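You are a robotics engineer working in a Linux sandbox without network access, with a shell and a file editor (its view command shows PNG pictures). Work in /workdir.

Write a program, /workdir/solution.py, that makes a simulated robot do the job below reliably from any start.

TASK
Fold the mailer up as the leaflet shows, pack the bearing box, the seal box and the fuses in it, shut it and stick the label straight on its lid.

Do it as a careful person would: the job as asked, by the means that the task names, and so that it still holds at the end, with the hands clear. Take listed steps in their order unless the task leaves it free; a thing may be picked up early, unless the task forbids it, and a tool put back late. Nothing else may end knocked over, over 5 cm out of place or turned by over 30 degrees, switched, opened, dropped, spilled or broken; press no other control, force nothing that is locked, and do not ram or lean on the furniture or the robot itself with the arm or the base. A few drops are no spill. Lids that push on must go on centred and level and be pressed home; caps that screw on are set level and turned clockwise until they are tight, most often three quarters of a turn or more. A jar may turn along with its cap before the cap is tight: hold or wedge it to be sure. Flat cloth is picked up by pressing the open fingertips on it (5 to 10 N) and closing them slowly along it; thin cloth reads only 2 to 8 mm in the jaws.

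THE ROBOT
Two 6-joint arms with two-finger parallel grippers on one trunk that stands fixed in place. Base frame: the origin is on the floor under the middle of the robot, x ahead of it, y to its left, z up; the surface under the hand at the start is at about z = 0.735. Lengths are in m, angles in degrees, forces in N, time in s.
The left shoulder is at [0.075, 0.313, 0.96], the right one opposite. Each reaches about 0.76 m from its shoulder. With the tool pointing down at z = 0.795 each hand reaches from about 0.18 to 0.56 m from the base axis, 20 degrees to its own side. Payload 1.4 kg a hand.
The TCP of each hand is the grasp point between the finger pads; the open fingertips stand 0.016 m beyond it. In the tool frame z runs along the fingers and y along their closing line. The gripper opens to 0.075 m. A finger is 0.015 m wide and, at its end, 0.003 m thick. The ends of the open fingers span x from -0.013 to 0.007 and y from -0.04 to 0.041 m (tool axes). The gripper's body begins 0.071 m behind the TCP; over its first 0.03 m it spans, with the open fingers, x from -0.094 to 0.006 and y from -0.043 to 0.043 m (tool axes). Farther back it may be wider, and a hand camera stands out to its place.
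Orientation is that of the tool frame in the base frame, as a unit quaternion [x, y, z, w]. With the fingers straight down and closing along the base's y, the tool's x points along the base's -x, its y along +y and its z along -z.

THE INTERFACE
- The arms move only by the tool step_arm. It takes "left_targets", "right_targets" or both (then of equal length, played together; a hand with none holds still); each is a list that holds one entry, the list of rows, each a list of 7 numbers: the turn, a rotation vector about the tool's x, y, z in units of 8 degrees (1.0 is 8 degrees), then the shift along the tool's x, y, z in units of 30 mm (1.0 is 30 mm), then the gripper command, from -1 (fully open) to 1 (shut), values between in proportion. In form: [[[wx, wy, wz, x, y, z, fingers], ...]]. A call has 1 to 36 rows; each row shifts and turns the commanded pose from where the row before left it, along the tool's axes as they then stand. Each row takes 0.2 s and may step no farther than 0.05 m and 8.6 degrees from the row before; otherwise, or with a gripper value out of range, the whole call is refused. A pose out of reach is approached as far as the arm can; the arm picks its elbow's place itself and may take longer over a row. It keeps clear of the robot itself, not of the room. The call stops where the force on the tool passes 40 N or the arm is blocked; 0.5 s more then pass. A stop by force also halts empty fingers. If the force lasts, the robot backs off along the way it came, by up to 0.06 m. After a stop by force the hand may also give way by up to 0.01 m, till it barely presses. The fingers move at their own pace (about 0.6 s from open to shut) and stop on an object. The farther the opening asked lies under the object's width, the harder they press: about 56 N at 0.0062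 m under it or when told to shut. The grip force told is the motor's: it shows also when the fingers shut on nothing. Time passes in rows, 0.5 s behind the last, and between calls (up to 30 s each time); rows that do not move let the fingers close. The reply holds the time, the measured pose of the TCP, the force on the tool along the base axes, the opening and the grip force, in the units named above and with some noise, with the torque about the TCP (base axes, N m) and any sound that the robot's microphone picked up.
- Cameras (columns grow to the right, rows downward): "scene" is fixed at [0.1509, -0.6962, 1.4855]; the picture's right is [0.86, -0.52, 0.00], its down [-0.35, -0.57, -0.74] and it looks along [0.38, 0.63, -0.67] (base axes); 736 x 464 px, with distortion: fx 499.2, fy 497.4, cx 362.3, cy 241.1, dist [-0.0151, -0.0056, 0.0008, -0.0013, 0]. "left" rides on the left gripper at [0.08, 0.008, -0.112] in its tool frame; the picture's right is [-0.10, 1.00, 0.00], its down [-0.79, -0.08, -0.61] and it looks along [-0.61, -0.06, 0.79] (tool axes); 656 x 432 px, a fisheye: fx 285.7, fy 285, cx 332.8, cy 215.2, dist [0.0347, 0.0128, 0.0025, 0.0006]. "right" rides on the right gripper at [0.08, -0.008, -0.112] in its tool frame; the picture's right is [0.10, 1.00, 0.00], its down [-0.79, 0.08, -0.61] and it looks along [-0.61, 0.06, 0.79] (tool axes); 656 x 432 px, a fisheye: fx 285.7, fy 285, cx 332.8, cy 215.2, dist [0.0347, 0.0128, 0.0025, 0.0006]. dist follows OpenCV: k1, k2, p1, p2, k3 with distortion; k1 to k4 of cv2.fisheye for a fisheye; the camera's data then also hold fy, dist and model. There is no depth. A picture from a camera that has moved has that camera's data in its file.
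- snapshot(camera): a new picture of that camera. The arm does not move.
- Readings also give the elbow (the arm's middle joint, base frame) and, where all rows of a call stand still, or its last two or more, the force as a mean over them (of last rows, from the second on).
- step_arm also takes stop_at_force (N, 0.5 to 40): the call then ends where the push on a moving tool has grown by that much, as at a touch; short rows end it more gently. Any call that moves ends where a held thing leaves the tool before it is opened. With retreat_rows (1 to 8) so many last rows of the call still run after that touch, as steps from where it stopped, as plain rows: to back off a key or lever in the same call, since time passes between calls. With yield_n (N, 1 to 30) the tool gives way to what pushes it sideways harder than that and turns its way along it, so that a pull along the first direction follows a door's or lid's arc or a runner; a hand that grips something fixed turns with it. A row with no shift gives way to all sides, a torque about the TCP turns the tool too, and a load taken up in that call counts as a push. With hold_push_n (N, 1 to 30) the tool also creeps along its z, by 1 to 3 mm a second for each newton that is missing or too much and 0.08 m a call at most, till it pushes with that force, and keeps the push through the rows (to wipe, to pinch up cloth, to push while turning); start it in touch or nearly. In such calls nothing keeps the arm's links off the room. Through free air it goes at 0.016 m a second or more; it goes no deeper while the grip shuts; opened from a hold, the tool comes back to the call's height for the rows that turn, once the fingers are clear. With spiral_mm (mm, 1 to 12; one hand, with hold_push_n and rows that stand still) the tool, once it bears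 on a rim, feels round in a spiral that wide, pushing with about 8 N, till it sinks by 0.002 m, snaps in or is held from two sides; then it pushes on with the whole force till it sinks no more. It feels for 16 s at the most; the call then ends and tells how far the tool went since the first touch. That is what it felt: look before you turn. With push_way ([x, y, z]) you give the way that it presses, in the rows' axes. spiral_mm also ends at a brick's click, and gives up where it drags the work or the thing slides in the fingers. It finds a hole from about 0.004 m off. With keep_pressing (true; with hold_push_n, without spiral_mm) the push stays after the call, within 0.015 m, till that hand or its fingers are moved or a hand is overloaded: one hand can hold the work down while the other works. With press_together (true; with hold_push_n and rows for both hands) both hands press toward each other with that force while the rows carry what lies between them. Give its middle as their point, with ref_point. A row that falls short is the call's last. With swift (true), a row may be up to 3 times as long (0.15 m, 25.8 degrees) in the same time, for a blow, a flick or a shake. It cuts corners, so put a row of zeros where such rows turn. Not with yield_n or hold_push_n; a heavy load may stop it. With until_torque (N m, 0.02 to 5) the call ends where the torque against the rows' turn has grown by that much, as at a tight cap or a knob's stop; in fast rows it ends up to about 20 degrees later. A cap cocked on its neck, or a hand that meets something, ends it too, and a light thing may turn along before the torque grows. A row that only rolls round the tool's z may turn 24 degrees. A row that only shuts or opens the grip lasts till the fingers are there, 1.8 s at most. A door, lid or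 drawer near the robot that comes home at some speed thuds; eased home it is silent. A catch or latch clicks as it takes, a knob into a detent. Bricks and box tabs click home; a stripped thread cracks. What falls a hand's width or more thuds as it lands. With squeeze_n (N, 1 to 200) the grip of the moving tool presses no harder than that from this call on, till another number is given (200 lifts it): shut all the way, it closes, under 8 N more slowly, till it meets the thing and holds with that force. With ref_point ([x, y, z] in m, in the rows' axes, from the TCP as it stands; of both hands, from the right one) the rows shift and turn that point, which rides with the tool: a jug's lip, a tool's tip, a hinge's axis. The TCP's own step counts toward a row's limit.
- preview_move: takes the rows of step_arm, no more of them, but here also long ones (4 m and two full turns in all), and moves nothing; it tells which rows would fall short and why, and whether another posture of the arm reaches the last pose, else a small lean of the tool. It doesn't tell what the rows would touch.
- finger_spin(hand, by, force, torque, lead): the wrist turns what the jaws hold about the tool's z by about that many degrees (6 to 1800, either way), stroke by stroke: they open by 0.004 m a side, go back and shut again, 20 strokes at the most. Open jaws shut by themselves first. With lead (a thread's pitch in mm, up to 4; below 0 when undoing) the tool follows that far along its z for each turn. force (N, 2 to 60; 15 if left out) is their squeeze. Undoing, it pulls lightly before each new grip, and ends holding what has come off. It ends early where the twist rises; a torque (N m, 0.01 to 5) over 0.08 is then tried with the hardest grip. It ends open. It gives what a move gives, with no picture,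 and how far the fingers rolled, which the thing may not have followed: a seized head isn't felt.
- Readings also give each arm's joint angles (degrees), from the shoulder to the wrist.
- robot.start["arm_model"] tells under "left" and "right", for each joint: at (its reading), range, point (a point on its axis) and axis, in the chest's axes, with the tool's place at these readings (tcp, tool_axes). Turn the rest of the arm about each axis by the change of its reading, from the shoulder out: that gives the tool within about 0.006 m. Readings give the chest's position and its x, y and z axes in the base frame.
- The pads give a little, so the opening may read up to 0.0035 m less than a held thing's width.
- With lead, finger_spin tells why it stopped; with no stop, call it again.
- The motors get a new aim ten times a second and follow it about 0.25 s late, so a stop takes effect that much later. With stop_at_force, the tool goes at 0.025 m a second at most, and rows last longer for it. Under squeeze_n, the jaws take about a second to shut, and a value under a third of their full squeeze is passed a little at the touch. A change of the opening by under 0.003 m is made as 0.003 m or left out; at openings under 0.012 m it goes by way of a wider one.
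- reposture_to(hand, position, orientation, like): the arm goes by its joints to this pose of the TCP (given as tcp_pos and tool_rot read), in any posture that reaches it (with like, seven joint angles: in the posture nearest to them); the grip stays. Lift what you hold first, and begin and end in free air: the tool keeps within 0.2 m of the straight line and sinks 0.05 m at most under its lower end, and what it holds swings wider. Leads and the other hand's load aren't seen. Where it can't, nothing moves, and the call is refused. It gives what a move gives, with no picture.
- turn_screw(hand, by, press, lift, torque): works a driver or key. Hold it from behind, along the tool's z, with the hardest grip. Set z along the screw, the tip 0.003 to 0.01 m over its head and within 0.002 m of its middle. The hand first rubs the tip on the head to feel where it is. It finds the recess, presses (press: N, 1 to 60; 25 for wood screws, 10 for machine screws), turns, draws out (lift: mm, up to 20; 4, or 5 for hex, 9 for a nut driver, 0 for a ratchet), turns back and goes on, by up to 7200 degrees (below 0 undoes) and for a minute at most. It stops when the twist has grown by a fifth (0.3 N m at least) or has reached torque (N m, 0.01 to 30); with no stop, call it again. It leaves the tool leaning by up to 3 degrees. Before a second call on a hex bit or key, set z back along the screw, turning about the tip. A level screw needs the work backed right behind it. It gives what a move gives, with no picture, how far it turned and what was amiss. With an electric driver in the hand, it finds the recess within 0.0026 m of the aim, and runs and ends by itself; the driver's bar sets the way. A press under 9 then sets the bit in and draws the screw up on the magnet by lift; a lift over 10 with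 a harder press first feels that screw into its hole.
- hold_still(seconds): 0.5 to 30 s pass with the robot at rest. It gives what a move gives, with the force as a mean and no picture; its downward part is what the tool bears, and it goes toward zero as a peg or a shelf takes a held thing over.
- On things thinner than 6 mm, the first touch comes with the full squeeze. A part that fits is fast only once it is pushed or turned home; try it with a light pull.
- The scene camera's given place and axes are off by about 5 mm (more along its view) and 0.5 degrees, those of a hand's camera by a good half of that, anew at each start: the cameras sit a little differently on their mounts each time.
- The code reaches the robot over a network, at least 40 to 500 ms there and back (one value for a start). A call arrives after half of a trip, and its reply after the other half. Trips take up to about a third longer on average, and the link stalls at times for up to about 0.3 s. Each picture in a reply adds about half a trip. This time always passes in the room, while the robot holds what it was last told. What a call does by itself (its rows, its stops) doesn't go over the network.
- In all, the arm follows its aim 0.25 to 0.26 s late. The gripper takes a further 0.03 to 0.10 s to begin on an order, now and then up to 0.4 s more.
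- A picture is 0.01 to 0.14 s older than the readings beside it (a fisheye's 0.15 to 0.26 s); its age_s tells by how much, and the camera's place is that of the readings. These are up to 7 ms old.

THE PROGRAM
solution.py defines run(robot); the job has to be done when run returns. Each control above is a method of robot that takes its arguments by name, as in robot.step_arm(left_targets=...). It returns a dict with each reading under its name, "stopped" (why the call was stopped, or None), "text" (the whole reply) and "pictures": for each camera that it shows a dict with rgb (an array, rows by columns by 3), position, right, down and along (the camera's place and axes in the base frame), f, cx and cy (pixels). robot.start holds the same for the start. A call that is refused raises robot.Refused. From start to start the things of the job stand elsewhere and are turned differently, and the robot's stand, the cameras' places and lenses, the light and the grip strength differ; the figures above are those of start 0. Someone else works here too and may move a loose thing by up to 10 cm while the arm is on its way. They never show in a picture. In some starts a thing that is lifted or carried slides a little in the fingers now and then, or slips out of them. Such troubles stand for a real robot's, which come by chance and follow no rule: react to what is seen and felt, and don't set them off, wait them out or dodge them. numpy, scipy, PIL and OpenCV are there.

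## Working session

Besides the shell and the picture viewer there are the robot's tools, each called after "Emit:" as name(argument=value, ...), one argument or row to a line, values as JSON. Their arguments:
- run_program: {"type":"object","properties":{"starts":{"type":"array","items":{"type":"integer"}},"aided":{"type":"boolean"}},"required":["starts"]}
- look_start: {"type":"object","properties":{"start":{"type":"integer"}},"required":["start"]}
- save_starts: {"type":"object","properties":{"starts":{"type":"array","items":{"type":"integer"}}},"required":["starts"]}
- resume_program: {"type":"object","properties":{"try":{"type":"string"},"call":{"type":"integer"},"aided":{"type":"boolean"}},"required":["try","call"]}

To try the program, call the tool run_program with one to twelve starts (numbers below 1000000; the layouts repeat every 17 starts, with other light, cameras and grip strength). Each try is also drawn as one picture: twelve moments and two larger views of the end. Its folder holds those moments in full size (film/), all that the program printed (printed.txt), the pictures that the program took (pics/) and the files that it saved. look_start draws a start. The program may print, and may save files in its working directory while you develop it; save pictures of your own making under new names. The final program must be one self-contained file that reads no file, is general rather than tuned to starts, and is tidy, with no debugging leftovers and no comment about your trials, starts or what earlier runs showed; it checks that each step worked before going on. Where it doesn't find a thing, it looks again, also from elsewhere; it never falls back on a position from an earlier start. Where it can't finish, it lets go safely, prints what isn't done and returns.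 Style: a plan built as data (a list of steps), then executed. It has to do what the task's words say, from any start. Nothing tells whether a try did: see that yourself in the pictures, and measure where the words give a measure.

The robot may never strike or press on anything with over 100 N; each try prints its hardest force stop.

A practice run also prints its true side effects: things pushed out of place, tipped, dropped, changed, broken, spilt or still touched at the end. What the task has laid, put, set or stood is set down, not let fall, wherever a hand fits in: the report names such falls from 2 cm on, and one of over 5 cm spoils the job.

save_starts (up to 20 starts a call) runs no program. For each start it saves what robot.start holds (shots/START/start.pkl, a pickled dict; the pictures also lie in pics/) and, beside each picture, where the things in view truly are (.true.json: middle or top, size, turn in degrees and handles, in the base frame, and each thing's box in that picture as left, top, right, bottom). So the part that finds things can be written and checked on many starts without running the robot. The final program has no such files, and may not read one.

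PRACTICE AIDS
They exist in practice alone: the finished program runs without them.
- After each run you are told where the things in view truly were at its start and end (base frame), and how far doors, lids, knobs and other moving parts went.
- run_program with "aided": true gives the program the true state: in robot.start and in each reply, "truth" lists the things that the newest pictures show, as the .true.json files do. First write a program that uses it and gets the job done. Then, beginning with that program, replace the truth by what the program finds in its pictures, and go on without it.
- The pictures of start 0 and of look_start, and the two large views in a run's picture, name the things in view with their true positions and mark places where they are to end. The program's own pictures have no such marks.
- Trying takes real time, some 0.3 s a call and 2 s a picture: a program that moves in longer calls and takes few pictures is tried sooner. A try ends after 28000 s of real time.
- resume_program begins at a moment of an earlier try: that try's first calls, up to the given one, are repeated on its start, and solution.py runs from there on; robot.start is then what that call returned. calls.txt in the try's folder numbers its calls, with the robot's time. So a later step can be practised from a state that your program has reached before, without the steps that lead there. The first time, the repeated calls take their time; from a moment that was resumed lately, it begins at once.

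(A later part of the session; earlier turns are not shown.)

```bash
cd /workdir && cat dev/prim.py; for f in e9 e10 e11 e12 e13 e14 e15 e16 e17 e18 e19 e20; do echo "## $f"; cat dev/$f.py; done
```

```text
UP=np.array([0,0,1.])
def low(R): return max(-6*R[2,0],9*R[2,0])
def hold(b,h,u,v,N=22,z=3,**lean):
    R=tool(h,**lean); z+=low(R); b.go(h,b.aim(R,[u,v,z+20],0))
    b.hands.move(pace=4,**{h:[b.aim(R,[u,v,z],0),b.aim(R,[u,v,z-2],0),b.aim(R,[u,v,z-3],0),b.aim(R,[u,v,z],0,[0,0,-N])]})
def unhold(b,h,up=40):
    a=b.hands.aims[h]._replace(force=NO_FORCE); b.hands.move(**{h:[a,a.moved([0,0,up])]})
def park(b,h): b.go(h,Aim(pose(tool(h,out=20,back=10),[350,b.mailer.frame[1,3]+SIDE[h]*290,TABLE+180]),0))
def braced(b,h,way,pace=4,share=0.5):
    o=b.hands.aims[OTHER[h]]
    if o.force[2]>-5: return b.hands.move(pace=pace,**{h:way})
    b.hands.move(pace=pace,**{h:way,OTHER[h]:[o._replace(force=np.r_[-share*a.force[:2],o.force[2]]) for a in way]})
class Arc:
    def __init__(s,b,name,along):
        p,ax=crease_line(name); s.b=b; s.out=np.array([*PANELS[name].outward,0.]); s.p=p+along*np.abs(ax); s.T=b.mailer.panels[PANELS[name].parent]
    def dirs(s,a): return s.T[:3,:3]@(s.out*cosd(a)+UP*sind(a)),s.T[:3,:3]@(UP*cosd(a)-s.out*sind(a))
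    def aim(s,R,a,r,off,w,rad=0,tan=0,pad=0):
        e,t=s.dirs(a); return aim_in(np.eye(4),s.b.mailer.frame[:3,:3]@R,carry(s.T,s.p)+r*e-off*t,w,-rad*e+tan*t,pad)
    def read(s,n,off=0,dz=0,by=0):
        d=carry(inverse(s.T),n.point-[0,0,dz]+by)-s.p; r=np.hypot(d[2],d@s.out); a=(np.degrees(np.arctan2(d[2],d@s.out)+off/r)+60)%360-60; e,t=s.dirs(a); return a,r,-n.force@e,n.force@t
def prise(b,h,name,along,L,R,radial=7.5,top=35,T=4,w=45,holder=None):
    H=b.hands; A=Arc(b,name,along); pad=np.sign(R[:,1]@A.out); dz=low(R)
    def at(a,rad,tan,r=L-1.5): return A.aim(R,a,r,1.5,w,rad,tan,pad).moved([0,0,dz])
    def rd(): return ' |a=%.1f r=%.1f R=%.1f T=%.1f'%A.read(H.state(h),1.5,dz)
    b.go(h,at(0,0,0,L+5).moved([0,0,15]))
    if holder: hold(b,OTHER[h],**holder)
    H.move(pace=3,**{h:[at(0,0,0,L+5),at(0,0,0,L+5).moved([0,0,-2]),at(0,0,-4,L+5).moved([0,0,-2])]}); n=H.state(h)
    o='prise dz=%.1f'%(n.point[2]-TABLE-dz)+rd(); dz=n.point[2]-TABLE
    braced(b,h,[at(0,1,-3,L+5),at(0,3,-3,L),at(0,radial,-3),at(0,radial,-3)],2)
    for a in (0,15,top):
        if a: braced(b,h,[at(x,radial,T*min(x/25,1)) for x in range(0 if a==15 else 20,a+1,5)],2.5)
        o+=rd()
        if not OFFLINE and A.read(H.state(h))[1]<L-10: b.show(o); raise Trouble('slipped')
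    b.show(o)
    braced(b,h,[at(a-5,radial*0.7,T*0.6),at(a*0.5,3,0),at(a*0.4,0,0,L+10)],6)
def sweep(b,h,name,along,L,Rof,angles,T=2,most=20,depth=8,w=45):
    """pad behind the edge"""
    H=b.hands; A=Arc(b,name,along); o='sweep'; last=angles[0]; M=b.mailer.frame[:3,:3]; pad=np.sign((M@Rof(last))[:,1]@A.dirs(0)[0])
    def padangle(a): n=-pad*(M@Rof(a))[:,1]; e,t=A.dirs(0); return np.degrees(np.arctan2(-n@e,n@t))
    def by(a): return depth*A.dirs(max(a,padangle(a)))[0]-[0,0,low(Rof(a))]
    def at(a,T,r=L): return A.aim(Rof(a),a,r,1.5,w,(T+1.5)*np.tan(np.radians(max(0,padangle(a)-a-30))) if T else 0,T,pad).moved(-by(a))
    H.move(pace=5,**{h:[at(last,0,L+depth),at(last,0,L+1)]})
    for a in angles[1:]:
        braced(b,h,[at(x,T) for x in np.linspace(last,a,2+int(abs(a-last)/5))[(last!=angles[0]):]]); last=a
        m=A.read(H.state(h),1.5,by=by(a)); o+=f' |{a:.0f}:'+'%.0f r%.0f R%.0f T%.1f'%m+(' (%.0f)'%b.robot.last['mailer '+name]['now'] if 'mailer '+name in b.robot.last else ''); T=np.clip(m[3],1,most)
    b.show(o); return at,T
def pinch(b,h,name,along,L,R0,top,S=16,N=24,gap=6,d=7,under=2):
    H=b.hands; A=Arc(b,name,along); pad=-np.sign(R0[:,1]@A.out); ax=crease_line(name)[1]; w0=min(75,L+d+gap); L=L*cosd(b.mailer.folds[name])
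    def at(a,w,cmd,N,dd=2,z=0,k=1):
        R=rot(ax*np.radians(a-3.5))@R0; c=min(a/3,18)
        x=b.aim(R,A.p-dd*A.out+[0,0,1.5+low(R)+z],w,N*(A.out*sind(c)-UP*cosd(c)),pad)
        return x._replace(opening=cmd,pad=k*pad*w/cmd)
    def rd():
        n=H.state(h); R=b.mailer.frame[:3,:3].T@n.pose[:3,:3]; p=carry(inverse(b.mailer.frame),n._replace(pad=pad).point)-A.p
        return ' |%.0f d%.1f z%.1f w%.1f N%.0f g%.0f'%(np.degrees(rotvec(R@R0.T)@ax),-p@A.out,p[2]-1.5,n.opening,-n.force[2],H.reply[h+'_gripper_force'])
    b.go(h,at(0,w0,w0,0,d,z=35))
    H.move(pace=6,**{h:[at(0,w0,w0,0,d,6),at(0,w0,w0,0,d,3),at(0,w0,w0,0,d),at(0,w0,w0,0,d,-3),at(0,w0,w0,10,d,k=0.5)]}); o='pinch '+name
    H.move(squeeze=4,**{h:[at(0,L+d,L-5,10,d,k=0.5)]*3}); o+=rd(); c=L-11
    H.move(**{h:[at(0,L+d,L-5,N,d,k=0.7)]}); H.move(squeeze=S,**{h:[at(0,L+2,c,N,k=0.7)]*2}); o+=rd()
    H.move(pace=7,**{h:[at(x,L+2,c,N*np.interp(x,[25,60],[1,0.6])) for x in np.linspace(0,top,1+int(top/5.8+1))[1:]]}); o+=rd(); a=top
    H.wait(2); b.show(o+rd())
    H.move(pace=6,**{h:[at(a*0.75,L+2,c,N*0.6),at(a*0.5,L+2,c,N*0.3),at(a*0.5,L+8,L+8,0,3),at(a*0.5,L+8,L+8,0,3),at(a*0.3,70,70,0,6,45)]})
def ear(b,h,name,top=155,wait=3,tilt=0):
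    H=b.hands; p,ax=crease_line(name); s=SIDE[h]; k=np.sign(PANELS[name].corners[0][0]); wall=PANELS[name].parent
    G=pose(axes([-k,0,0],np.array([0,s*k,0.]))@rot_y(tilt),[k*(56.5+34),s*(89.85+30),1.5])
    def P(a): return b.mailer.folded({name:a}).panels[name]@G
    def at(a,w,up=0): return Aim(pose(P(max(a,a1))[:3,:3],P(a)[:3,3])@shift(0,0,-up),w)
    a1=32 if k<0 else 10
    a0=b.mailer.folds[name]; b.go(h,at(a0,50,35)); H.move(pace=5,squeeze=20,**{h:[at(a0,50),at(a1,14),at(a1,0),at(a1,0),at(a1,0)]}); a0=a1; b.show('ear gripped',h)
    H.move(pace=7,**{h:[at(a,0) for a in np.linspace(a0,top,1+int((top-a0)/5.8+1))[1:]]}); b.show('ear',h); H.wait(wait); rest=0.63*(top-10)
    H.move(pace=7,**{h:[at(a,0) for a in np.linspace(top,rest,13)[1:]]+[at(rest,20)]*3+[at(rest,20,40)]}); b.expect({name:rest})
def roll(b,h,U=-15):
    H=b.hands; s=SIDE[h]
    def at(v,z,out,w,fv,fz,pad=-1): return b.aim(tool(h,out=out,back=27),[U,s*v,z],w,[0,s*fv,fz],s*pad)
    b.go(h,at(228,30,35,0,0,0)); H.move(pace=5,**{h:at(222,10,35,0,0,0)})
    braced(b,h,[at(*row) for row in ((204,10,35,0,0,0),(192,45,35,0,-0.5,1),(165,80,30,0,-1,1),(128,102,20,0,-1.5,0.5))],6); b.show('up',h)
    for row in ((90,108,12,20,-2,0),(70,104,10,40,-2.5,-2),(52,88,10,60,-1,-2),(42,62,10,70,0,-3),(48,40,10,70,1.5,-2.5),(62,26,8,60,2,-1.5),(74,20,5,40,2.5,-1),(90,20,2,0,0,-3,0),(90,20,2,0,0,-3,0)):
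        braced(b,h,[at(*row)]); b.show(str(row[:2])+' g%.0f'%H.reply[h+'_gripper_force'],h)
    b.snap(h,sync=False); H.grip(h,40); b.show('open',h); H.move(**{h:at(90,110,0,40,0,0,0).moved([-40,0,0])}); b.snap()
def push_round(b,h,name,along,r,Rof,top,T):
    H=b.hands; A=Arc(b,name,along); a0=b.mailer.folds[name]
    def at(a,T,r=r):
        x=A.aim(Rof(a),a,r,3,0,0,T); return x.moved([0,0,max(0,TABLE+3+low(Rof(a))-x.pose[2,3])])
    first=at(a0-15,0,r+26); b.go(h,first.moved(-20*first.pose[:3,2]))
    H.move(pace=5,**{h:[first,at(a0-15,0)]+[at(a,T*min(1,(a-a0)/25)) for a in np.linspace(a0,top,14)]+[at(top,T)]})
    b.show('round %.0f r%.0f R%.1f T%.1f'%A.read(H.state(h),3),h); rest=0.55*(top-10); end=at(rest-20,0)
    H.move(pace=7,**{h:[at(a,T*max(0,a-rest)/(top-rest)) for a in np.linspace(top,rest-20,8)]+[end.moved(-40*end.pose[:3,2])]}); b.expect({name:rest})
def back_ear(b,h):
    name=h+' back ear'; o=OTHER[h]; park(b,o)
    pinch(b,h,name,82,52.75,tool(h,back=8),42,S=9,N=16,gap=8,d=9); b.expect({name:20})
    hold(b,o,u=15,v=-SIDE[h]*70,out=25,N=12)
    push_round(b,h,name,83,38,lambda a:tool(h,out=np.interp(a,[30,130],[35,15])),156,1.7); unhold(b,o); b.snap(h)
def ear_grip(b,h,lean):
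    """pose in the flat back ear's frame; lean = back lean of the hand with the wall upright"""
    up=b.mailer.folded({'back wall':90,h+' back ear':90})
    return inverse(up.panels[h+' back ear'])@b.mailer.frame@pose(tool(h,back=lean),[34,SIDE[h]*89.85,30])
def raise_back(b,h,top,lean,M=230,share=0.5,keep=0,ear=90,home=None):
    H=b.hands; W='back wall'; a0=b.mailer.folds[W]; G=ear_grip(b,h,lean+90-top)
    def at(a,w,m=0,N=0,up=0):
        F=b.mailer.frame; T=b.mailer.folded({W:a,h+' back ear':np.interp(a,[max(a0,0.63*top-6),top],[90,ear])}).panels[h+' back ear']@G; d=carry(inverse(F),T[:3,3])-[56.5,0,1.5]; d[1]=0
        return Aim(T@shift(0,0,-up),w,F[:3,:3]@(share*m*np.array([-d[2],0,d[0]])/(d@d)-N*UP))
    b.go(h,at(a0,40,up=50)); H.move(pace=5,squeeze=200,**{h:[at(a0,40),at(a0,0),at(a0,0),at(a0,0)]}); b.show('gripped',h)
    if home is not None: b.mailer=Mailer(home,b.mailer.folds); H.move(pace=5,**{h:at(a0,0)})
    H.move(pace=4,**{h:[at(a,0,M*min(1,(a-a0)/(25 if a0>5 else 5)),2) for a in np.linspace(a0,top,16)[1:]]+[at(top,0,M,keep)]}); b.show('raised',h)
    b.expect({W:top})
    def release(): rest=0.5*(top-10); b.expect({W:rest}); H.move(pace=5,**{h:[at(top,0,M),at((top+rest)/2,0,M/2),at(rest,0),at(rest,30),at(rest,30,up=50)]})
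    return release
HOME=shift(378,-85,TABLE)
def let_go(b,h,w=30,up=50):
    a=b.hands.aims[h]._replace(force=NO_FORCE); c=a._replace(opening=w); b.hands.move(pace=5,**{h:[a,c,c,c._replace(pose=c.pose@shift(0,0,-up))]})
def ear_pose(b,h,a):
    s=SIDE[h]; name=h+' front ear'; G=pose(axes([1,0,0],np.array([0,-s,0.])),[-(56.5+30),s*(89.85+30),1.5])
    return b.mailer.folded({name:a,'front wall':89}).panels[name]@G
def front_ear(b,h,top=157):
    H=b.hands; name=h+' front ear'; s=SIDE[h]; o=OTHER[h]
    hold(b,o,u=-8,v=-s*120,out=25,back=15,N=13); b.expect({'front wall':88})
    def at(a,w,up=0): return Aim(pose(ear_pose(b,h,max(a,32))[:3,:3],ear_pose(b,h,a)[:3,3])@shift(0,0,-up),w)
    a0=b.mailer.folds[name]; b.go(h,at(a0,50,40)); H.move(pace=5,squeeze=200,**{h:[at(a0,50),at(32,30),at(32,0),at(32,0),at(32,0)]})
    H.move(pace=7,**{h:[at(a,0) for a in np.linspace(32,top,23)[1:]]}); b.show('ear',h)
    H.move(pace=7,**{h:[at(a,0) for a in np.linspace(top,90,13)[1:]]+[at(90,20)]*3+[at(90,20,45)]}); b.expect({name:90}); unhold(b,o)
def tip_side(b,h,tip=42):
    H=b.hands; s=SIDE[h]; o=OTHER[h]; b.go(o,b.aim(tool(o,out=20,back=10),[-20,-s*290,170],0)); P=ear_pose(b,h,90)
    def at(w,up=0): return Aim(P@shift(0,0,-up),w)
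    b.go(h,at(40,40)); H.move(pace=5,squeeze=200,**{h:[at(40),at(0),at(0),at(0)]})
    F=b.mailer.frame@shift(0,s*93.3,0)
    def tipped(a): return Aim(F@shift(0,0,min(a/5,2))@pose(rot_x(-s*a))@inverse(F)@P,0,-UP*min(a/20,1))
    H.move(pace=5,**{h:[tipped(a) for a in np.linspace(0,tip,10)]}); b.show('tipped',h); b.snap('scene',sync=False)
    H.move(pace=5,**{h:[tipped(a) for a in np.linspace(tip,0,10)]+[at(20)]*3+[at(20,45)]}); b.expect({h+' outer wall':18}); b.snap(h)
def hold_wall(b,h,N=10,u=5,back=42):
    H=b.hands; R=tool(h,back=back); p=[u,SIDE[h]*90,34]; a=b.aim(R,p,40); b.go(h,a._replace(pose=a.pose@shift(0,0,-50)))
    H.move(pace=5,squeeze=200,**{h:[a,b.aim(R,p,0),b.aim(R,p,0),b.aim(R,p,0),b.aim(R,p,0,[0,0,-N])]})
def carry_box(b,h,x,y,psi):
    clamp_front(b,h,N=0,v=40,out=35); H=b.hands; F=b.mailer.frame; G=pose(rot_z(psi),[x,y,TABLE]); a=H.aims[h]
    H.move(pace=8,**{h:[a._replace(pose=between(F,G,t)@inverse(F)@a.pose) for t in (.25,.5,.75,1,1)]}); b.mailer=Mailer(G,b.mailer.folds); let_go(b,h); b.snap()
def top(b,h,N=18,u=-25): hold(b,h,u=u,v=SIDE[h]*90,z=61,back=20,out=38,N=N); b.show('top',h)
def clamp_front(b,h,N=12,v=58,out=45):
    H=b.hands; R=tool(h,yaw=90,out=out); p=[-57.5,SIDE[h]*v,39]; a=b.aim(R,p,30); b.go(h,a._replace(pose=a.pose@shift(0,0,-50)))
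    H.move(pace=5,squeeze=200,**{h:[a,b.aim(R,p,0),b.aim(R,p,0),b.aim(R,p,0),b.aim(R,p,0,[0,0,-N])]}); b.show('clamp',h)
def wing(b,h,most=105):
    H=b.hands; name=h+' lid wing'; s=SIDE[h]; clamp_front(b,OTHER[h],v=50); b.expect({'back wall':88})
    G=inverse(b.mailer.folded({'back wall':90,'lid':0,name:0}).panels[name])@b.mailer.frame@pose(tool(h,yaw=90,out=45),[56.5,s*113,130])
    def at(a,w,up=0): return Aim(b.mailer.folded({name:a}).panels[name]@G@shift(0,0,-up),w)
    a0=b.mailer.folds[name]; b.go(h,at(a0,50,50)); H.move(pace=5,squeeze=200,**{h:[at(a0,50)]+[at(a0,0)]*3})
    H.move(pace=7,**{h:[at(a,0) for a in np.linspace(a0,most,19)[1:]]}); b.show('wing',h); b.expect({name:54})
    H.move(pace=7,**{h:[at(a,0) for a in np.linspace(most,58,9)[1:]]+[at(58,20)]*3+[at(58,20,55)]})
    flatten(b,h); b.snap(h); let_go(b,OTHER[h]); b.snap()
def flatten(b,h):
    H=b.hands; name=h+' lid wing'; A=Arc(b,name,178); R=tool(h,yaw=90,out=55,back=-3); pad=-np.sign(R[0,1]); a0=b.mailer.folds[name]
    def at(a,T,w=58,r=36): return A.aim(R,a,r,3,w,0,T,pad)
    first=at(a0-22,0); b.go(h,first._replace(pose=first.pose@shift(0,0,-25)))
    H.move(pace=5,**{h:[first]+[at(a,3.4*min(1,(a-a0)/40)) for a in np.linspace(a0,135,9)]}); b.show('slid',h)
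    H.move(pace=5,squeeze=25,**{h:[at(150,2,32),at(172,0,0),at(172,0,0),at(172,0,0)]}); b.show('flat',h); b.expect({name:95}); last=at(70,0,66,44)
    H.move(pace=5,**{h:[at(150,1,32),at(125,1,50),at(100,0,58),last,last._replace(pose=last.pose@shift(0,0,-30))]})
def backstop(b,h): hold(b,h,u=64,v=SIDE[h]*45,z=0,yaw=0,out=54,back=0,N=14); b.show('stop',h)
def tuck(b,h='right',top=108,tilt=29,out=50):
    H=b.hands; o=OTHER[h]; clamp_front(b,o,N=4,v=52,out=45); F=b.mailer.frame; K=inverse(F)@H.aims[o].pose; b.expect({'back wall':90,'lid':0,'tuck flap':0})
    G=inverse(b.mailer.panels['tuck flap'])@F@pose(tool(h,yaw=90,out=out),[56.5,-40,169.2+28])
    def box(a): return F@shift(58,0,0)@pose(rot_y(a))@shift(-58,0,0)
    def at(t,a,w,up=0,f=0): return Aim(Mailer(box(a),{**b.mailer.folds,'tuck flap':t}).panels['tuck flap']@G@shift(0,0,-up),w,box(a)[:3,:3]@[1.8*f,0,-3*f])
    def keep(a,f=0): return Aim(box(a)@K,0,box(a)[:3,:3]@[-1.8*f,0,0])
    b.go(h,at(0,0,50,45)); H.move(pace=5,squeeze=200,**{h:[at(0,0,50)]+[at(0,0,0)]*3})
    T=np.linspace(0,top,19)[1:]; tilts=np.interp(T,[40,top-10],[0,tilt])
    H.move(pace=5,**{h:[at(t,a,0,f=min(t/10,1)) for t,a in zip(T,tilts)],o:[keep(a,min(t/10,1)) for t,a in zip(T,tilts)]}); b.show('tuck',h,o); b.snap('scene',sync=False)
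    rest=0.6*(top-10); S=np.linspace(1,0,8)[1:]
    H.move(pace=6,**{h:[at(rest+s*(top-rest),s*tilt,0,f=s) for s in S]+[at(rest,0,30)]*2+[at(rest,0,30,45)],o:[keep(s*tilt,s) for s in S]}); b.expect({'tuck flap':rest}); let_go(b,o)
def shut(b,h='right',V=25):
    H=b.hands; backstop(b,OTHER[h]); t0=b.mailer.folds['tuck flap']; F=b.mailer.frame; extra=np.zeros(3)
    def frames(l,t): m=b.mailer.folded({'back wall':91,'lid':l,'tuck flap':t}); return shift(3,0,0)@inverse(F)@m.panels['lid'],shift(3,0,0)@inverse(F)@m.panels['tuck flap']
    def at(l,t,back,w,Ft,Fl,r,off=3):
        L,P=frames(l,t); R=tool(h,yaw=90,out=10,back=back)
        return b.aim(R,carry(P,[224.2+r,V,1.5-off]),w,Ft*P[:3,2]+Fl*L[:3,2],-np.sign(R[0,1]))
    def on_lid(l,back,w,Fl,a=22,off=3):
        L,P=frames(l,90); R=tool(h,yaw=90,out=10,back=back)
        return b.aim(R,carry(L,[224.2-a,V,1.5-off]),w,Fl*L[:3,2],np.sign(R[0,1]))
    b.go(h,at(0,t0,22,60,0,0,44,25)); H.move(pace=5,**{h:at(0,t0,22,60,0,0,44)})
    for row in ((6,85,22,56,2.8,0,42),(6,105,22,48,4.4,0,38),(14,112,22,37,5.5,2,37),(30,114,28,36,6,3.5,37),(46,114,40,36,6,3.8,35),(58,114,48,36,6.5,3.8,34),(66,112,48,36,6.5,3.8,31),(69,108,48,36,6.5,3.8,30)):
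        a=at(*row); R=F[:3,:3]@frames(*row[:2])[0][:3,:3]
        braced(b,h,[a._replace(force=a.force+R@extra)],share=0.3); extra+=0.8*(R.T@(H.state(h).force-a.force)-extra)*[0.5,0,1]
        b.expect({'lid':row[0],'tuck flap':row[1]}); b.show(f'shut{row[:2]}',h); b.snap('scene',sync=False)
    braced(b,h,[on_lid(76,36,38,6)],share=0); b.show('lid',h)
    n=H.state(h)._replace(force=NO_FORCE,opening=40); H.move(pace=5,**{h:[n.moved([0,0,3]),n.moved([-5,0,60])._replace(opening=50)]}); b.expect({'lid':74,'tuck flap':100}); b.snap()
def press_lid(b,h='right'):
    H=b.hands; R=tool(h,back=8); b.go(h,b.aim(R,[-38,0,115],50))
    for N in (4,8,14):
        H.move(pace=4,**{h:[b.aim(R,[-40,0,90],50,[0,0,-2])][N>4:]+[b.aim(R,[-42,0,61],50,[0,0,-N])]}); b.show('press',h); b.snap('scene',sync=False)
    H.move(pace=6,**{h:[b.aim(R,[-42,0,62],50),b.aim(R,[-42,0,130],50)]}); b.snap()
## e9
def front(b):
    H=b.hands; h='right'; o='left'; W='front wall'; V=-45
    pinch(b,h,W,V,58.2,tool(h,yaw=90),44); b.expect({W:20}); b.snap(h)
    Rof=lambda a:tool(h,yaw=90,out=np.interp(a,[30,90],[15,30]),back=np.interp(a,[40,100],[12,0]))
    H.move(**{h:b.aim(Rof(20),[-120,V,40],40,pad=np.sign(-Rof(0)[0,1]))})
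    hold(b,o,u=12,v=40,out=25,back=-5,N=24)
    at,T=sweep(b,h,W,V,58.2,Rof,[20,35,60,90,120,140,155,155],T=5,w=40)
    b.snap('scene',sync=False); H.wait(4); b.show('waited',h,o)
    braced(b,h,[at(140,T*.7),at(120,T*.4),at(100,0),at(80,0),at(80,0).moved([0,0,30])],8); b.expect({W:92}); unhold(b,o); b.snap()
def back(b):
    H=b.hands; h='right'; o='left'; W='back wall'; s=SIDE[h]
    park(b,o)
    for k in range(3):
        if b.mailer.folds[W]<24: pinch(b,h,W,s*103,56,tool(h,yaw=90),50,S=18); b.expect({W:25}); b.snap(h,'scene')
    R=tool(o,yaw=90,out=25); p=np.array([0,-s*188,3+low(R)]); b.go(o,b.aim(R,p+20*UP,70)); H.move(pace=4,**{o:[b.aim(R,p,70),b.aim(R,p-3*UP,70),b.aim(R,p,70,[0,0,-24])]})
    A=Arc(b,W,s*131)
    def at(a,T,off=1.5):
        R=tool(h,yaw=np.interp(a,[25,90,150],[-50,0,45]),out=np.interp(a,[25,90,150],[58,55,45]),back=5); x=A.aim(R,a,128,off,0,0,T)
        return x._replace(pose=x.pose@shift(-6,0,20)).moved(A.dirs(a)[1]*min(0,-20*x.pose[:3,2]@A.dirs(a)[1]))
    a0=b.mailer.folds[W]; b.go(h,at(a0,0,8).moved(-35*at(a0,0).pose[:3,2])); H.move(pace=6,**{h:at(a0,0,8)}); T=2; last=a0; out='back'
    for a in (45,65,90,115,135,150,150):
        braced(b,h,[at(x,T) for x in np.linspace(last,a,5)[1:]],7); last=a; n=H.state(h); d=n.point-H.aims[h].point; e,t=A.dirs(a)
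        T=np.clip(n.force@t,1,6); out+=f' |{a}: t{d@t:.0f} r{d@e:.0f} v{d[1]:.0f} T{n.force@t:.1f} '+b.angles(b.robot.last)
    b.show(out,o); b.snap('scene',sync=False); H.wait(4)
    braced(b,h,[at(140,T*.8),at(130,T*.6),at(120,T*.4),at(110,T*.2),at(100,0),at(90,0),at(78,0),at(78,0).moved([0,s*40,20])],10); b.expect({W:90}); unhold(b,o); b.snap()
def exp(b):
    front(b); back(b); b.hands.wait(30); b.snap(); b.show('end')
## e10
def exp(b):
    H=b.hands
    pinch(b,'right','front wall',-40,58.2,tool('right',yaw=90),42); b.snap('right'); park(b,'right')
    pinch(b,'left','back wall',103,56,tool('left',yaw=90),58); b.snap('left')
    pinch(b,'left','left inner wall',0,57.1,tool('left'),40); b.snap('left','scene')
## e11
FOLDS={'front wall':75,'left front ear':-12,'right front ear':-12}
def exp(b):
    H=b.hands; h='left'; o='right'; park(b,o)
    pinch(b,h,'left wall top',0,63.8,tool(h),44); b.expect({'left wall top':20}); b.snap(h)
    hold(b,o,u=10,v=-80,out=25,back=0,N=15); b.expect({'front wall':87})
    ear(b,h,'left front ear',156,0.5); unhold(b,o); b.snap(h,'scene'); hold(b,o,u=10,v=-80,out=25,back=0,N=15)
    roll(b,h)
## e12
FOLDS={'front wall':75,'left front ear':-12,'right front ear':-12}
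def exp(b):
    back_ear(b,'right')
    hold(b,'left',u=5,v=65,out=25,back=10,N=16); release=raise_back(b,'right',58,52,keep=4); unhold(b,'left')
    push_round(b,'left','left back ear',83,38,lambda a:tool('left',out=np.interp(a,[30,130],[35,15]),back=30),156,1.7); release(); b.snap('left','scene')
    front_ear(b,'left'); b.snap('left'); front_ear(b,'right'); b.snap('right'); tip_side(b,'right'); tip_side(b,'left')
## e13
FOLDS={'front wall':86,'left front ear':81,'right front ear':20,'back wall':28,'left back ear':87,'right back ear':84}
def exp(b):
    unhold(b,'right',60); b.snap(); front_ear(b,'right'); b.snap('right'); tip_side(b,'right'); tip_side(b,'left'); b.hands.wait(0.5)
## e14
FOLDS={'front wall':85,'left front ear':82,'right front ear':80,'back wall':35,'left back ear':87,'right back ear':84,'left outer wall':16,'right outer wall':16}
def exp(b):
    b.snap()
    release=raise_back(b,'right',91,56,keep=12,share=0,ear=78,home=HOME); b.snap()
    roll(b,'left'); let_go(b,'right'); b.snap(); b.hands.wait(0.5)
## e15
FOLDS={'front wall':85,'left front ear':90,'right front ear':80,'back wall':88,'left back ear':90,'right back ear':75,'left outer wall':90,'left wall top':85,'left inner wall':95,'right outer wall':12}
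AT=[373,-80,-3]
def top(b,h,N=18): hold(b,h,u=-25,v=SIDE[h]*90,z=61,yaw=90,out=35,N=N)
def exp(b):
    b.snap(); park(b,'right'); hold_wall(b,'left'); roll(b,'right'); b.expect({'right outer wall':90,'right wall top':85,'right inner wall':95,'right front ear':90,'right back ear':90})
    let_go(b,'left'); b.snap(); top(b,'left'); wing(b,'right'); unhold(b,'left');  b.snap(); park(b,'left'); top(b,'right'); wing(b,'left'); unhold(b,'right'); b.snap(); b.go('left',b.aim(tool('left',out=20,back=10),[-20,300,170],0)); tuck(b); b.snap(); b.hands.wait(.5)
## e16
FOLDS={'front wall':87,'back wall':87,**{f'{h} {n}':a for h in HANDS for n,a in (('front ear',90),('back ear',90),('outer wall',90),('wall top',82),('inner wall',98))}}
AT=[373,-80,-3]
def exp(b):
    b.snap(); park(b,'left'); carry_box(b,'right',390,-10,0); park(b,'right'); wing(b,'right'); park(b,'left'); wing(b,'left'); park(b,'left')
    tuck(b); b.snap(); shut(b); unhold(b,'left'); b.snap(); b.hands.wait(.5)
## e17
FOLDS={'front wall':87,'back wall':86,'left lid wing':94,'right lid wing':96,**{f'{h} {n}':a for h in HANDS for n,a in (('front ear',90),('back ear',90),('outer wall',90),('wall top',82),('inner wall',98))}}
AT=[395,-11,-1]
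def exp(b):
    b.snap(); carry_box(b,'right',400,-70,0); tuck(b); b.snap(); shut(b); unhold(b,'left',0); park(b,'left'); press_lid(b); b.hands.wait(.5)
## e18
FOLDS={'front wall':90,'back wall':90,'left lid wing':94,'right lid wing':96,'tuck flap':53,**{f'{h} {n}':a for h in HANDS for n,a in (('front ear',90),('back ear',90),('outer wall',90),('wall top',82),('inner wall',98))}}
AT=[400,-70,0]
def exp(b):
    b.snap(); shut(b); unhold(b,'left',0); park(b,'left'); b.snap(); press_lid(b); b.hands.wait(10); b.snap()
## e19
FOLDS={'front wall':90,'back wall':90,'left lid wing':94,'right lid wing':96,'tuck flap':90,'lid':90,**{f'{h} {n}':a for h in HANDS for n,a in (('front ear',90),('back ear',90),('outer wall',90),('wall top',82),('inner wall',98))}}
AT=[398,-69,2]
def exp(b):
    b.snap(); H=b.hands; L=pose(rot_z(11),[409,-417,810]); h='right'; R=tool(h,yaw=-90,back=50,out=15)
    def say(t): b.show(t,h); b.snap(sync=False); l=b.robot.th.get('label',{}); print('   ',[l.get(k) for k in ('centre','size','yaw','tilt','foot_top_z')])
    def at(x,z,w,up=0): a=aim_in(L,R,[x,0,z],w); return a._replace(pose=a.pose@shift(0,0,-up))
    b.go(h,at(-28,3,30,30)); H.move(pace=4,**{h:[at(-28,2,30)]})
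    H.move(pace=3,squeeze=200,**{h:[at(-27,7,0)]*4+[at(-21,23,0),at(-14,45,0),at(-14,80,0)]})
    L=b.mailer.frame@shift(-1,-20,60); b.go(h,at(-12,85,0))
    H.move(pace=3,**{h:[at(-12,44,0),at(-21,23,0),at(-26,10,0)]}); hold(b,'left',12,-20,N=15,z=61,out=45,back=0); say('laid')
    H.move(pace=3,**{h:[at(-26,12,16)]*3}); say('open')
    H.move(pace=3,**{h:[at(-45,12,16)]}); say('away')
    H.move(pace=3,**{h:[at(-75,12,16)]}); say('away')
    H.move(pace=5,**{h:[at(-75,60,24)]}); say('up'); unhold(b,'left'); park(b,'left'); say('free')
    R=tool(h,back=5)
    for x in (-8,-20,-33,5,19,33):
        b.go(h,aim_in(L,R,[x,0,22],26)); H.move(pace=5,**{h:[aim_in(L,R,[x,0,0],26),aim_in(L,R,[x,0,0],26,[0,0,-9]),aim_in(L,R,[x,0,0],26,[0,0,-9]),aim_in(L,R,[x,0,0],26),aim_in(L,R,[x,0,22],26)]})
    park(b,h); say('done')
## e20
def run(robot):
    b=Bench(Spy(robot)); H=b.hands; t0=time.process_time()
    S=[sight_blank(b,shoot(b,n,robot.start),Mailer(TABLE_MIDDLE),350,180) for n in ('scene','right','left')]; print('start',[s is not None for s in S])
    b.solids['unknown']=block(shift(600,0,TABLE),1200,3000,85); b.solids['far']=block(shift(760,0,TABLE),400,3000,400); shots=[]
    rest={h:Aim(pose(tool(h,out=15,back=5),[340,SIDE[h]*330-50,TABLE+230]),0) for h in HANDS}
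    for h in HANDS: b.go(h,rest[h])
    H.wait(.5); shots=[shoot(b,n) for n in ('scene','right','left')]
    S=[sight_blank(b,s,Mailer(TABLE_MIDDLE),350,180) for s in shots]; print('rest',[s is not None for s in S]); S=[s for s in S if s]
    b.mailer=Mailer(on_table(S[0].picture.camera@inverse(S[0].place))); rng=np.random.default_rng(0)
    for h in HANDS:
        for T in varied_views(b,h,7,rng):
            b.go(h,Aim(T,0)); H.wait(.5); shots.append(shoot(b,h)); s=sight_blank(b,shots[-1],b.mailer,110,20)
            if s: S.append(s)
            else: print('miss',b.robot.calls)
        b.go(h,rest[h])
    print(adjust_errors(b,S)); m=b.robot.th['mailer']; print(b.mailer.frame[:2,3]-1000*np.array(m['centre'][:2]),'cpu %.0f'%(time.process_time()-t0))
    pickle.dump((b.robot.log,shots),open('log.pkl','wb'))
```

```bash
cd /workdir && cat dev/lab2.py dev/dry.py dev/env.py mk.sh dev/zoom.py; ls runs | tail -5; ls runs/055*; cat shots/0/pics/*scene.true.json | head -80
```

```text
import pickle, time
np.set_printoptions(precision=1,suppress=True,linewidth=200)
def truth(r): return {t['name']:t for t in r.get('truth',[])}
def E_(*v): v=np.array(v,float); return np.r_[np.radians(v[:9]),v[9:12],np.radians(v[12:15]),v[15:]]
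CAL={0:dict(right=E_(-0.16,0.15,-0.03,-2.71,-1.73,2.36,-0.18,0.1,0.13,-0.25,0,0.88,-0.26,-0.84,0,-9.28,-5.64,0.0),left=E_(-0.67,0.18,-0.09,2.66,-0.89,0.82,-0.24,0.42,0.24,2,-1.79,-3.28,0.32,-0.73,0.01,9.74,0.68,-1.9))}
OFFLINE=False
def short(n): return ''.join(w[0] for w in n.split())
class Spy:
    """robot wrapper that logs"""
    def __init__(s,robot): s.robot=robot; s.start=robot.start; s.Refused=robot.Refused; s.log=[]; s.calls=0; s.th=truth(robot.start); s.last=dict(s.th); s.note={}
    def __getattr__(s,name):
        def call(**kw):
            r=getattr(s.robot,name)(**kw); s.calls+=1
            s.log.append(dict({k:v for k,v in r.items() if k!='pictures'},**({'snap':kw['camera']} if name=='snapshot' else {}),**s.note))
            s.last=truth(r); s.th.update(s.last)
            if name!='snapshot':
                for l in r['text'].split('\n'):
                    if not l.startswith(('time','left_','right_','chest','left joints','right joints','left force','right force','stops so far')): print('   >>',l[:200])
            return r
        return call
class Lab(Bench):
    def __init__(s,robot,folds={}):
        super().__init__(Spy(robot)); s.said={}
        for h in HANDS: s.hands.arms[h].errors=CAL[0][h]; s.hands.take_readings(h)
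        s.solids['feeder']=block(pose(rot_z(11),[451,-409,TABLE])@shift(-12,0,0),145,120,77)
        s.solids['items']=block(pose(rot_z(53),[562,324,TABLE]),80,240,38)
        s.solids['leaflet']=block(pose(rot_z(-5)@rot_y(25),[730,-120,TABLE])@shift(50,0,0),100,460,350)
        s.mailer=Mailer(np.eye(4),folds); s.sync()
    def true_mailer(s):
        th=s.robot.th; m=th.get('mailer') or dict(centre=np.array(AT)/1000,yaw=AT[2]-90)
        return Mailer(pose(rot_z(m['yaw']+90),[m['centre'][0]*1000,m['centre'][1]*1000,TABLE]),{**s.mailer.folds,**{n[7:]:t['now'] for n,t in th.items() if 'now' in t}})
    def sync(s,**k): s.mailer=s.true_mailer()
    def expect(s,folds):
        s.mailer=s.mailer.folded(folds)
        for n,a in folds.items(): s.robot.th['mailer '+n]={'now':a}
    def angles(s,th):
        o=' '.join(short(n[7:])+f"={t['now']:.0f}" for n,t in sorted(th.items()) if 'now' in t and abs(t['now']-s.said.get(n,0))>1.5); s.said.update({n:t['now'] for n,t in th.items() if 'now' in t and abs(t['now']-s.said.get(n,0))>1.5})
        if 'mailer' in th:
            m=th['mailer']; M=s.mailer.frame; d=carry(inverse(M),np.array(m['centre'])*1000); a=m['yaw']+90-np.degrees(np.arctan2(M[1,0],M[0,0]))
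            if np.abs(d-[0,0,1.5]).max()>1.2 or abs(a)>0.6 or m['tilt']: o+=f" M{d.round().astype(int)} {a:.0f} t{m['tilt']}"
        return o
    def show(s,tag,*hs):
        if OFFLINE: return s.report(tag)
        o=f'[{s.robot.calls}] {tag} '; M=inverse(s.mailer.frame)
        for h in hs:
            n=s.hands.state(h); o+=f"{h[0]}{carry(M,n.point).round().astype(int)} d{(M[:3,:3]@(n.point-s.hands.aims[h].point)).round().astype(int)} F{M[:3,:3]@n.force} "+(f"w{n.opening:.1f} " if abs(n.opening-s.hands.aims[h].opening)>1 else '')
        print(' '.join((o+s.angles(s.robot.last)).split()).replace('[ ','['))
    def snap(s,*cs,sync=True):
        if OFFLINE: return
        th={}
        for c in cs or ('scene','left','right'): th.update(truth(s.robot.snapshot(camera=c)))
        print(f'[{s.robot.calls}] snap',s.angles(th))
        if sync: s.sync()
def run(robot):
    b=Lab(robot,globals().get('FOLDS',{}))
    try: exp(b)
    except Trouble as e: print('TROUBLE',e); b.show('stop',*HANDS); b.snap()
    pickle.dump(b.robot.log,open('log.pkl','wb'))
# dry run of an experiment: reach and clearances.  usage: dry.py eN [x y psi]
exec(open('/workdir/dev/env.py').read()); exec(open('/workdir/dev/lab2.py').read()); exec(open('/workdir/dev/prim.py').read()); OFFLINE=True
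exec(open(f'/workdir/dev/{sys.argv[1]}.py').read())
class Fake:
    Refused=Exception
    def __init__(s):
        s.start,th=load(0)
        P=[float(x) for x in sys.argv[2:5]] or globals().get('AT')
        if P: th['mailer'].update(centre=[P[0]/1000,P[1]/1000,.736],yaw=P[2]-90)
        s.start['truth']=[th['mailer']]
b=Lab(Fake(),globals().get('FOLDS',{})); H=b.hands; worst={}; rows=[0]
def play(tracks,**o):
    n=max(map(len,tracks.values())); rows[0]+=n+4
    for i in range(n):
        for h,t in tracks.items(): H.row(h,*t[min(i,len(t)-1)])
        O=b.obstacles(); B={h:b.balls(h) for h in HANDS}
        def note(k,g): worst[k]=min(worst.get(k,1e9),g)
        note('arms',ball_gap(B['left'],B['right'])-15)
        C={h:arm_balls(H.arms[h],H.led.get(h,H.angles[h]),H.aims[h].opening) for h in HANDS}
        note('cmd',min(ball_gap(C['left'],C['right']),ball_gap(C['left'],B['right']),ball_gap(B['left'],C['right']))-15)
        for h in HANDS:
            note(h[0]+':cmdbody',O.gaps(C[h])[1:3].min())
            a=H.arms[h]; q=H.angles[h]; far=B[h][np.linalg.norm(B[h][:,:3]-B[h][0,:3],axis=1).clip(None,np.linalg.norm(B[h][:,:3]-B[h][len(FINGER_BALLS),:3],axis=1))>25]
            for k,g in zip(O.names,O.gaps(far)): note(h[0]+':'+(short(k) if k in PANELS else k),g)
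            lo=a.limits[:,0].copy(); lo[2]=np.radians(18); m=np.degrees(np.minimum(q-lo,a.limits[:,1]-q)); note(f'{h[0]}:J{m.argmin()+1}',m.min())
H.play=play; H.state=lambda h:H.aims[h]; H.wait=lambda t:None; H.opening=lambda h:H.aims[h].opening
def report(tag): print(tag,' '.join(f'{k}={g:.0f}' for k,g in worst.items() if g<10)); worst.clear()
b.report=report
try: exp(b)
except Trouble as e:
    import traceback; print('TROUBLE',e,[f.lineno for f in traceback.extract_tb(e.__traceback__)]); report('end')
print('time',rows[0]/5)
import sys,pickle,glob,json
sys.path.insert(0,'/workdir/dev')
from util import load,loadpic,runpics
for f in sorted(glob.glob('/workdir/src/*.py')): exec(compile(open(f).read(),f,'exec'))
np.set_printoptions(precision=2,suppress=True,linewidth=180)
def truth(r): return {t['name']:t for t in r.get('truth',[])}
def readpose(l,h): return pose(Rotation.from_quat(l[h+'_tool_rot']).as_matrix(),1000*np.array(l[h+'_tcp_pos']))@TIP
from mont import mont
def draw(data,p,things,camera=None,crop=0):
    im=cv2.resize(data['rgb'][:,:,::-1],None,fx=2,fy=2,interpolation=cv2.INTER_CUBIC); camera=p.camera if camera is None else camera
    im[cv2.resize(p.clear,None,fx=2,fy=2)<0.5]//=2; allp=[]
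    for t in things:
        e=visible_edges(t,camera[:3,3]); px=p.project(e.points,camera)*2+0.5; allp.append(px)
        for q,o in zip(px,e.outline): cv2.circle(im,tuple(np.int32(q.clip(-999,9999)*16)),20,(0,0,255) if o else (255,80,0),-1,cv2.LINE_AA,4)
    if crop:
        px=np.vstack(allp).clip(0,im.shape[1::-1]); c=(px.min(0)+px.max(0))/2; w=max(np.ptp(px[:,0]),np.ptp(px[:,1])/.645)*crop+20; im=cv2.getRectSubPix(im,(int(w),int(w*.645)),tuple(c))
    return im
cd /workdir; cat src/*.py dev/lab2.py dev/prim.py dev/$1.py > solution.py
# zoom.py run x y z half(mm) n cams : crops round a 3D point in the last n pictures of each camera
import sys; sys.path.insert(0,'/workdir/dev')
from util import *
run=sys.argv[1]; P=np.array([float(x) for x in sys.argv[2:5]])/1000; half=float(sys.argv[5])/1000; n=int(sys.argv[6]); rows=[]; W=min(380,1500//n)
for c in sys.argv[7:]:
    row=[]
    for f in sorted(glob.glob(f'/workdir/runs/{run}*/pics/*_{c}.png'),key=lambda f:int(f.split('/')[-1].split('_')[0]))[-n:]:
        p=loadpic(f); u=project(p,P); s=int(2*half*p['f']/np.linalg.norm(P-p['position']))
        t=cv2.resize(cv2.getRectSubPix(p['rgb'][:,:,::-1].copy(),(s,s),tuple(np.clip(u,0,[655,431]).astype(float))),(W,W),interpolation=cv2.INTER_CUBIC); cv2.putText(t,f.split('/')[-1][:-4],(3,14),0,0.5,(0,255,255)); row.append(t)
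    rows.append(np.hstack(row+[np.zeros_like(row[0])]*(n-len(row))))
cv2.imwrite('/workdir/tmp/m.png',np.vstack(rows))
051_start0
052_start0
053_start0
054_start0
055_start0
calls.txt
film
film.png
log.pkl
pics
printed.txt
solution.py
{"time_s": 0.0, "things": [{"name": "mailer", "centre": [0.364, -0.08, 0.736], "size": [0.186, 0.113, 0.003], "yaw": -92.0, "tilt": 0, "foot_top_z": [0.735, 0.738], "box": [256, 267, 348, 353]}, {"name": "bearing box", "centre": [0.63, 0.273, 0.753], "size": [0.055, 0.055, 0.019], "yaw": 65.0, "tilt": 0, "foot_top_z": [0.744, 0.763], "box": [323, 162, 346, 182]}, {"name": "mailer inside", "top": [0.368, -0.08, 0.738], "size": [0.142, 0.086], "yaw": -92.0}, {"name": "seal box", "centre": [0.562, 0.324, 0.758], "size": [0.044, 0.044, 0.028], "yaw": 54.0, "tilt": 0, "foot_top_z": [0.744, 0.772]}, {"name": "fuses", "centre": [0.493, 0.375, 0.755], "size": [0.062, 0.03, 0.022], "yaw": 64.0, "tilt": 0, "foot_top_z": [0.744, 0.766]}, {"name": "label", "centre": [0.409, -0.417, 0.81], "size": [0.06, 0.08, 0.0], "yaw": -79.0, "tilt": 0, "foot_top_z": [0.809, 0.811], "box": [388, 383, 456, 445]}, {"name": "mailer front wall", "centre": [0.279, -0.077, 0.736], "moves": "turns", "axis": [0.03, 1.0, 0.0], "pivot": [0.307, -0.078, 0.736], "now": 0.0, "shut_open": [90.0, 0.0], "box": [229, 287, 290, 366]}, {"name": "mailer right front ear", "centre": [0.276, -0.192, 0.736], "handles": [[0.279, -0.212, 0.736]], "moves": "turns", "axis": [-1.0, 0.03, 0.0], "pivot": [0.274, -0.167, 0.736], "now": -0.0, "shut_open": [90.0, 0.0], "box": [261, 352, 300, 384]}, {"name": "mailer right outer wall", "centre": [0.36, -0.202, 0.736], "moves": "turns", "axis": [-1.0, 0.03, 0.0], "pivot": [0.361, -0.173, 0.736], "now": -0.0, "shut_open": [90.0, 0.0], "box": [292, 328,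 363, 379]}, {"name": "mailer right wall top", "centre": [0.358, -0.235, 0.736], "moves": "turns", "axis": [-1.0, 0.03, 0.0], "pivot": [0.359, -0.231, 0.736], "now": 0.0, "shut_open": [90.0, 0.0], "box": [306, 351, 362, 380]}, {"name": "mailer back wall", "centre": [0.449, -0.083, 0.736], "moves": "turns", "axis": [-0.03, -1.0, 0.0], "pivot": [0.42, -0.082, 0.736], "now": -0.0, "shut_open": [90.0, 0.0], "box": [307, 258, 373, 328]}, {"name": "mailer right inner wall", "centre": [0.357, -0.267, 0.736], "handles": [[0.357, -0.287, 0.736]], "moves": "turns", "axis": [-1.0, 0.03, 0.0], "pivot": [0.358, -0.238, 0.736], "now": 0.0, "shut_open": [90.0, 0.0], "box": [307, 354, 377, 405]}, {"name": "mailer right back ear", "centre": [0.444, -0.198, 0.736], "handles": [[0.439, -0.217, 0.736]], "moves": "turns", "axis": [-1.0, 0.03, 0.0], "pivot": [0.447, -0.173, 0.736], "now": 0.0, "shut_open": [90.0, 0.0], "box": [349, 316, 379, 346]}, {"name": "mailer left front ear", "centre": [0.283, 0.038, 0.736], "handles": [[0.288, 0.057, 0.736]], "moves": "turns", "axis": [1.0, -0.03, 0.0], "pivot": [0.281, 0.013, 0.736], "now": -0.0, "shut_open": [90.0, 0.0], "box": [227, 272, 255, 297]}, {"name": "mailer left outer wall", "centre": [0.368, 0.042, 0.736], "moves": "turns", "axis": [1.0, -0.03, 0.0], "pivot": [0.367, 0.013, 0.736], "now": -0.0, "shut_open": [90.0, 0.0], "box": [246, 251, 306, 286]}, {"name": "mailer left wall top", "centre": [0.369, 0.075, 0.736], "moves": "turns", "axis": [1.0, -0.03, 0.0], "pivot": [0.369, 0.071, 0.736], "now": 0.0, "shut_open": [90.0, 0.0], "box": [247, 250, 294, 268]}]}
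```

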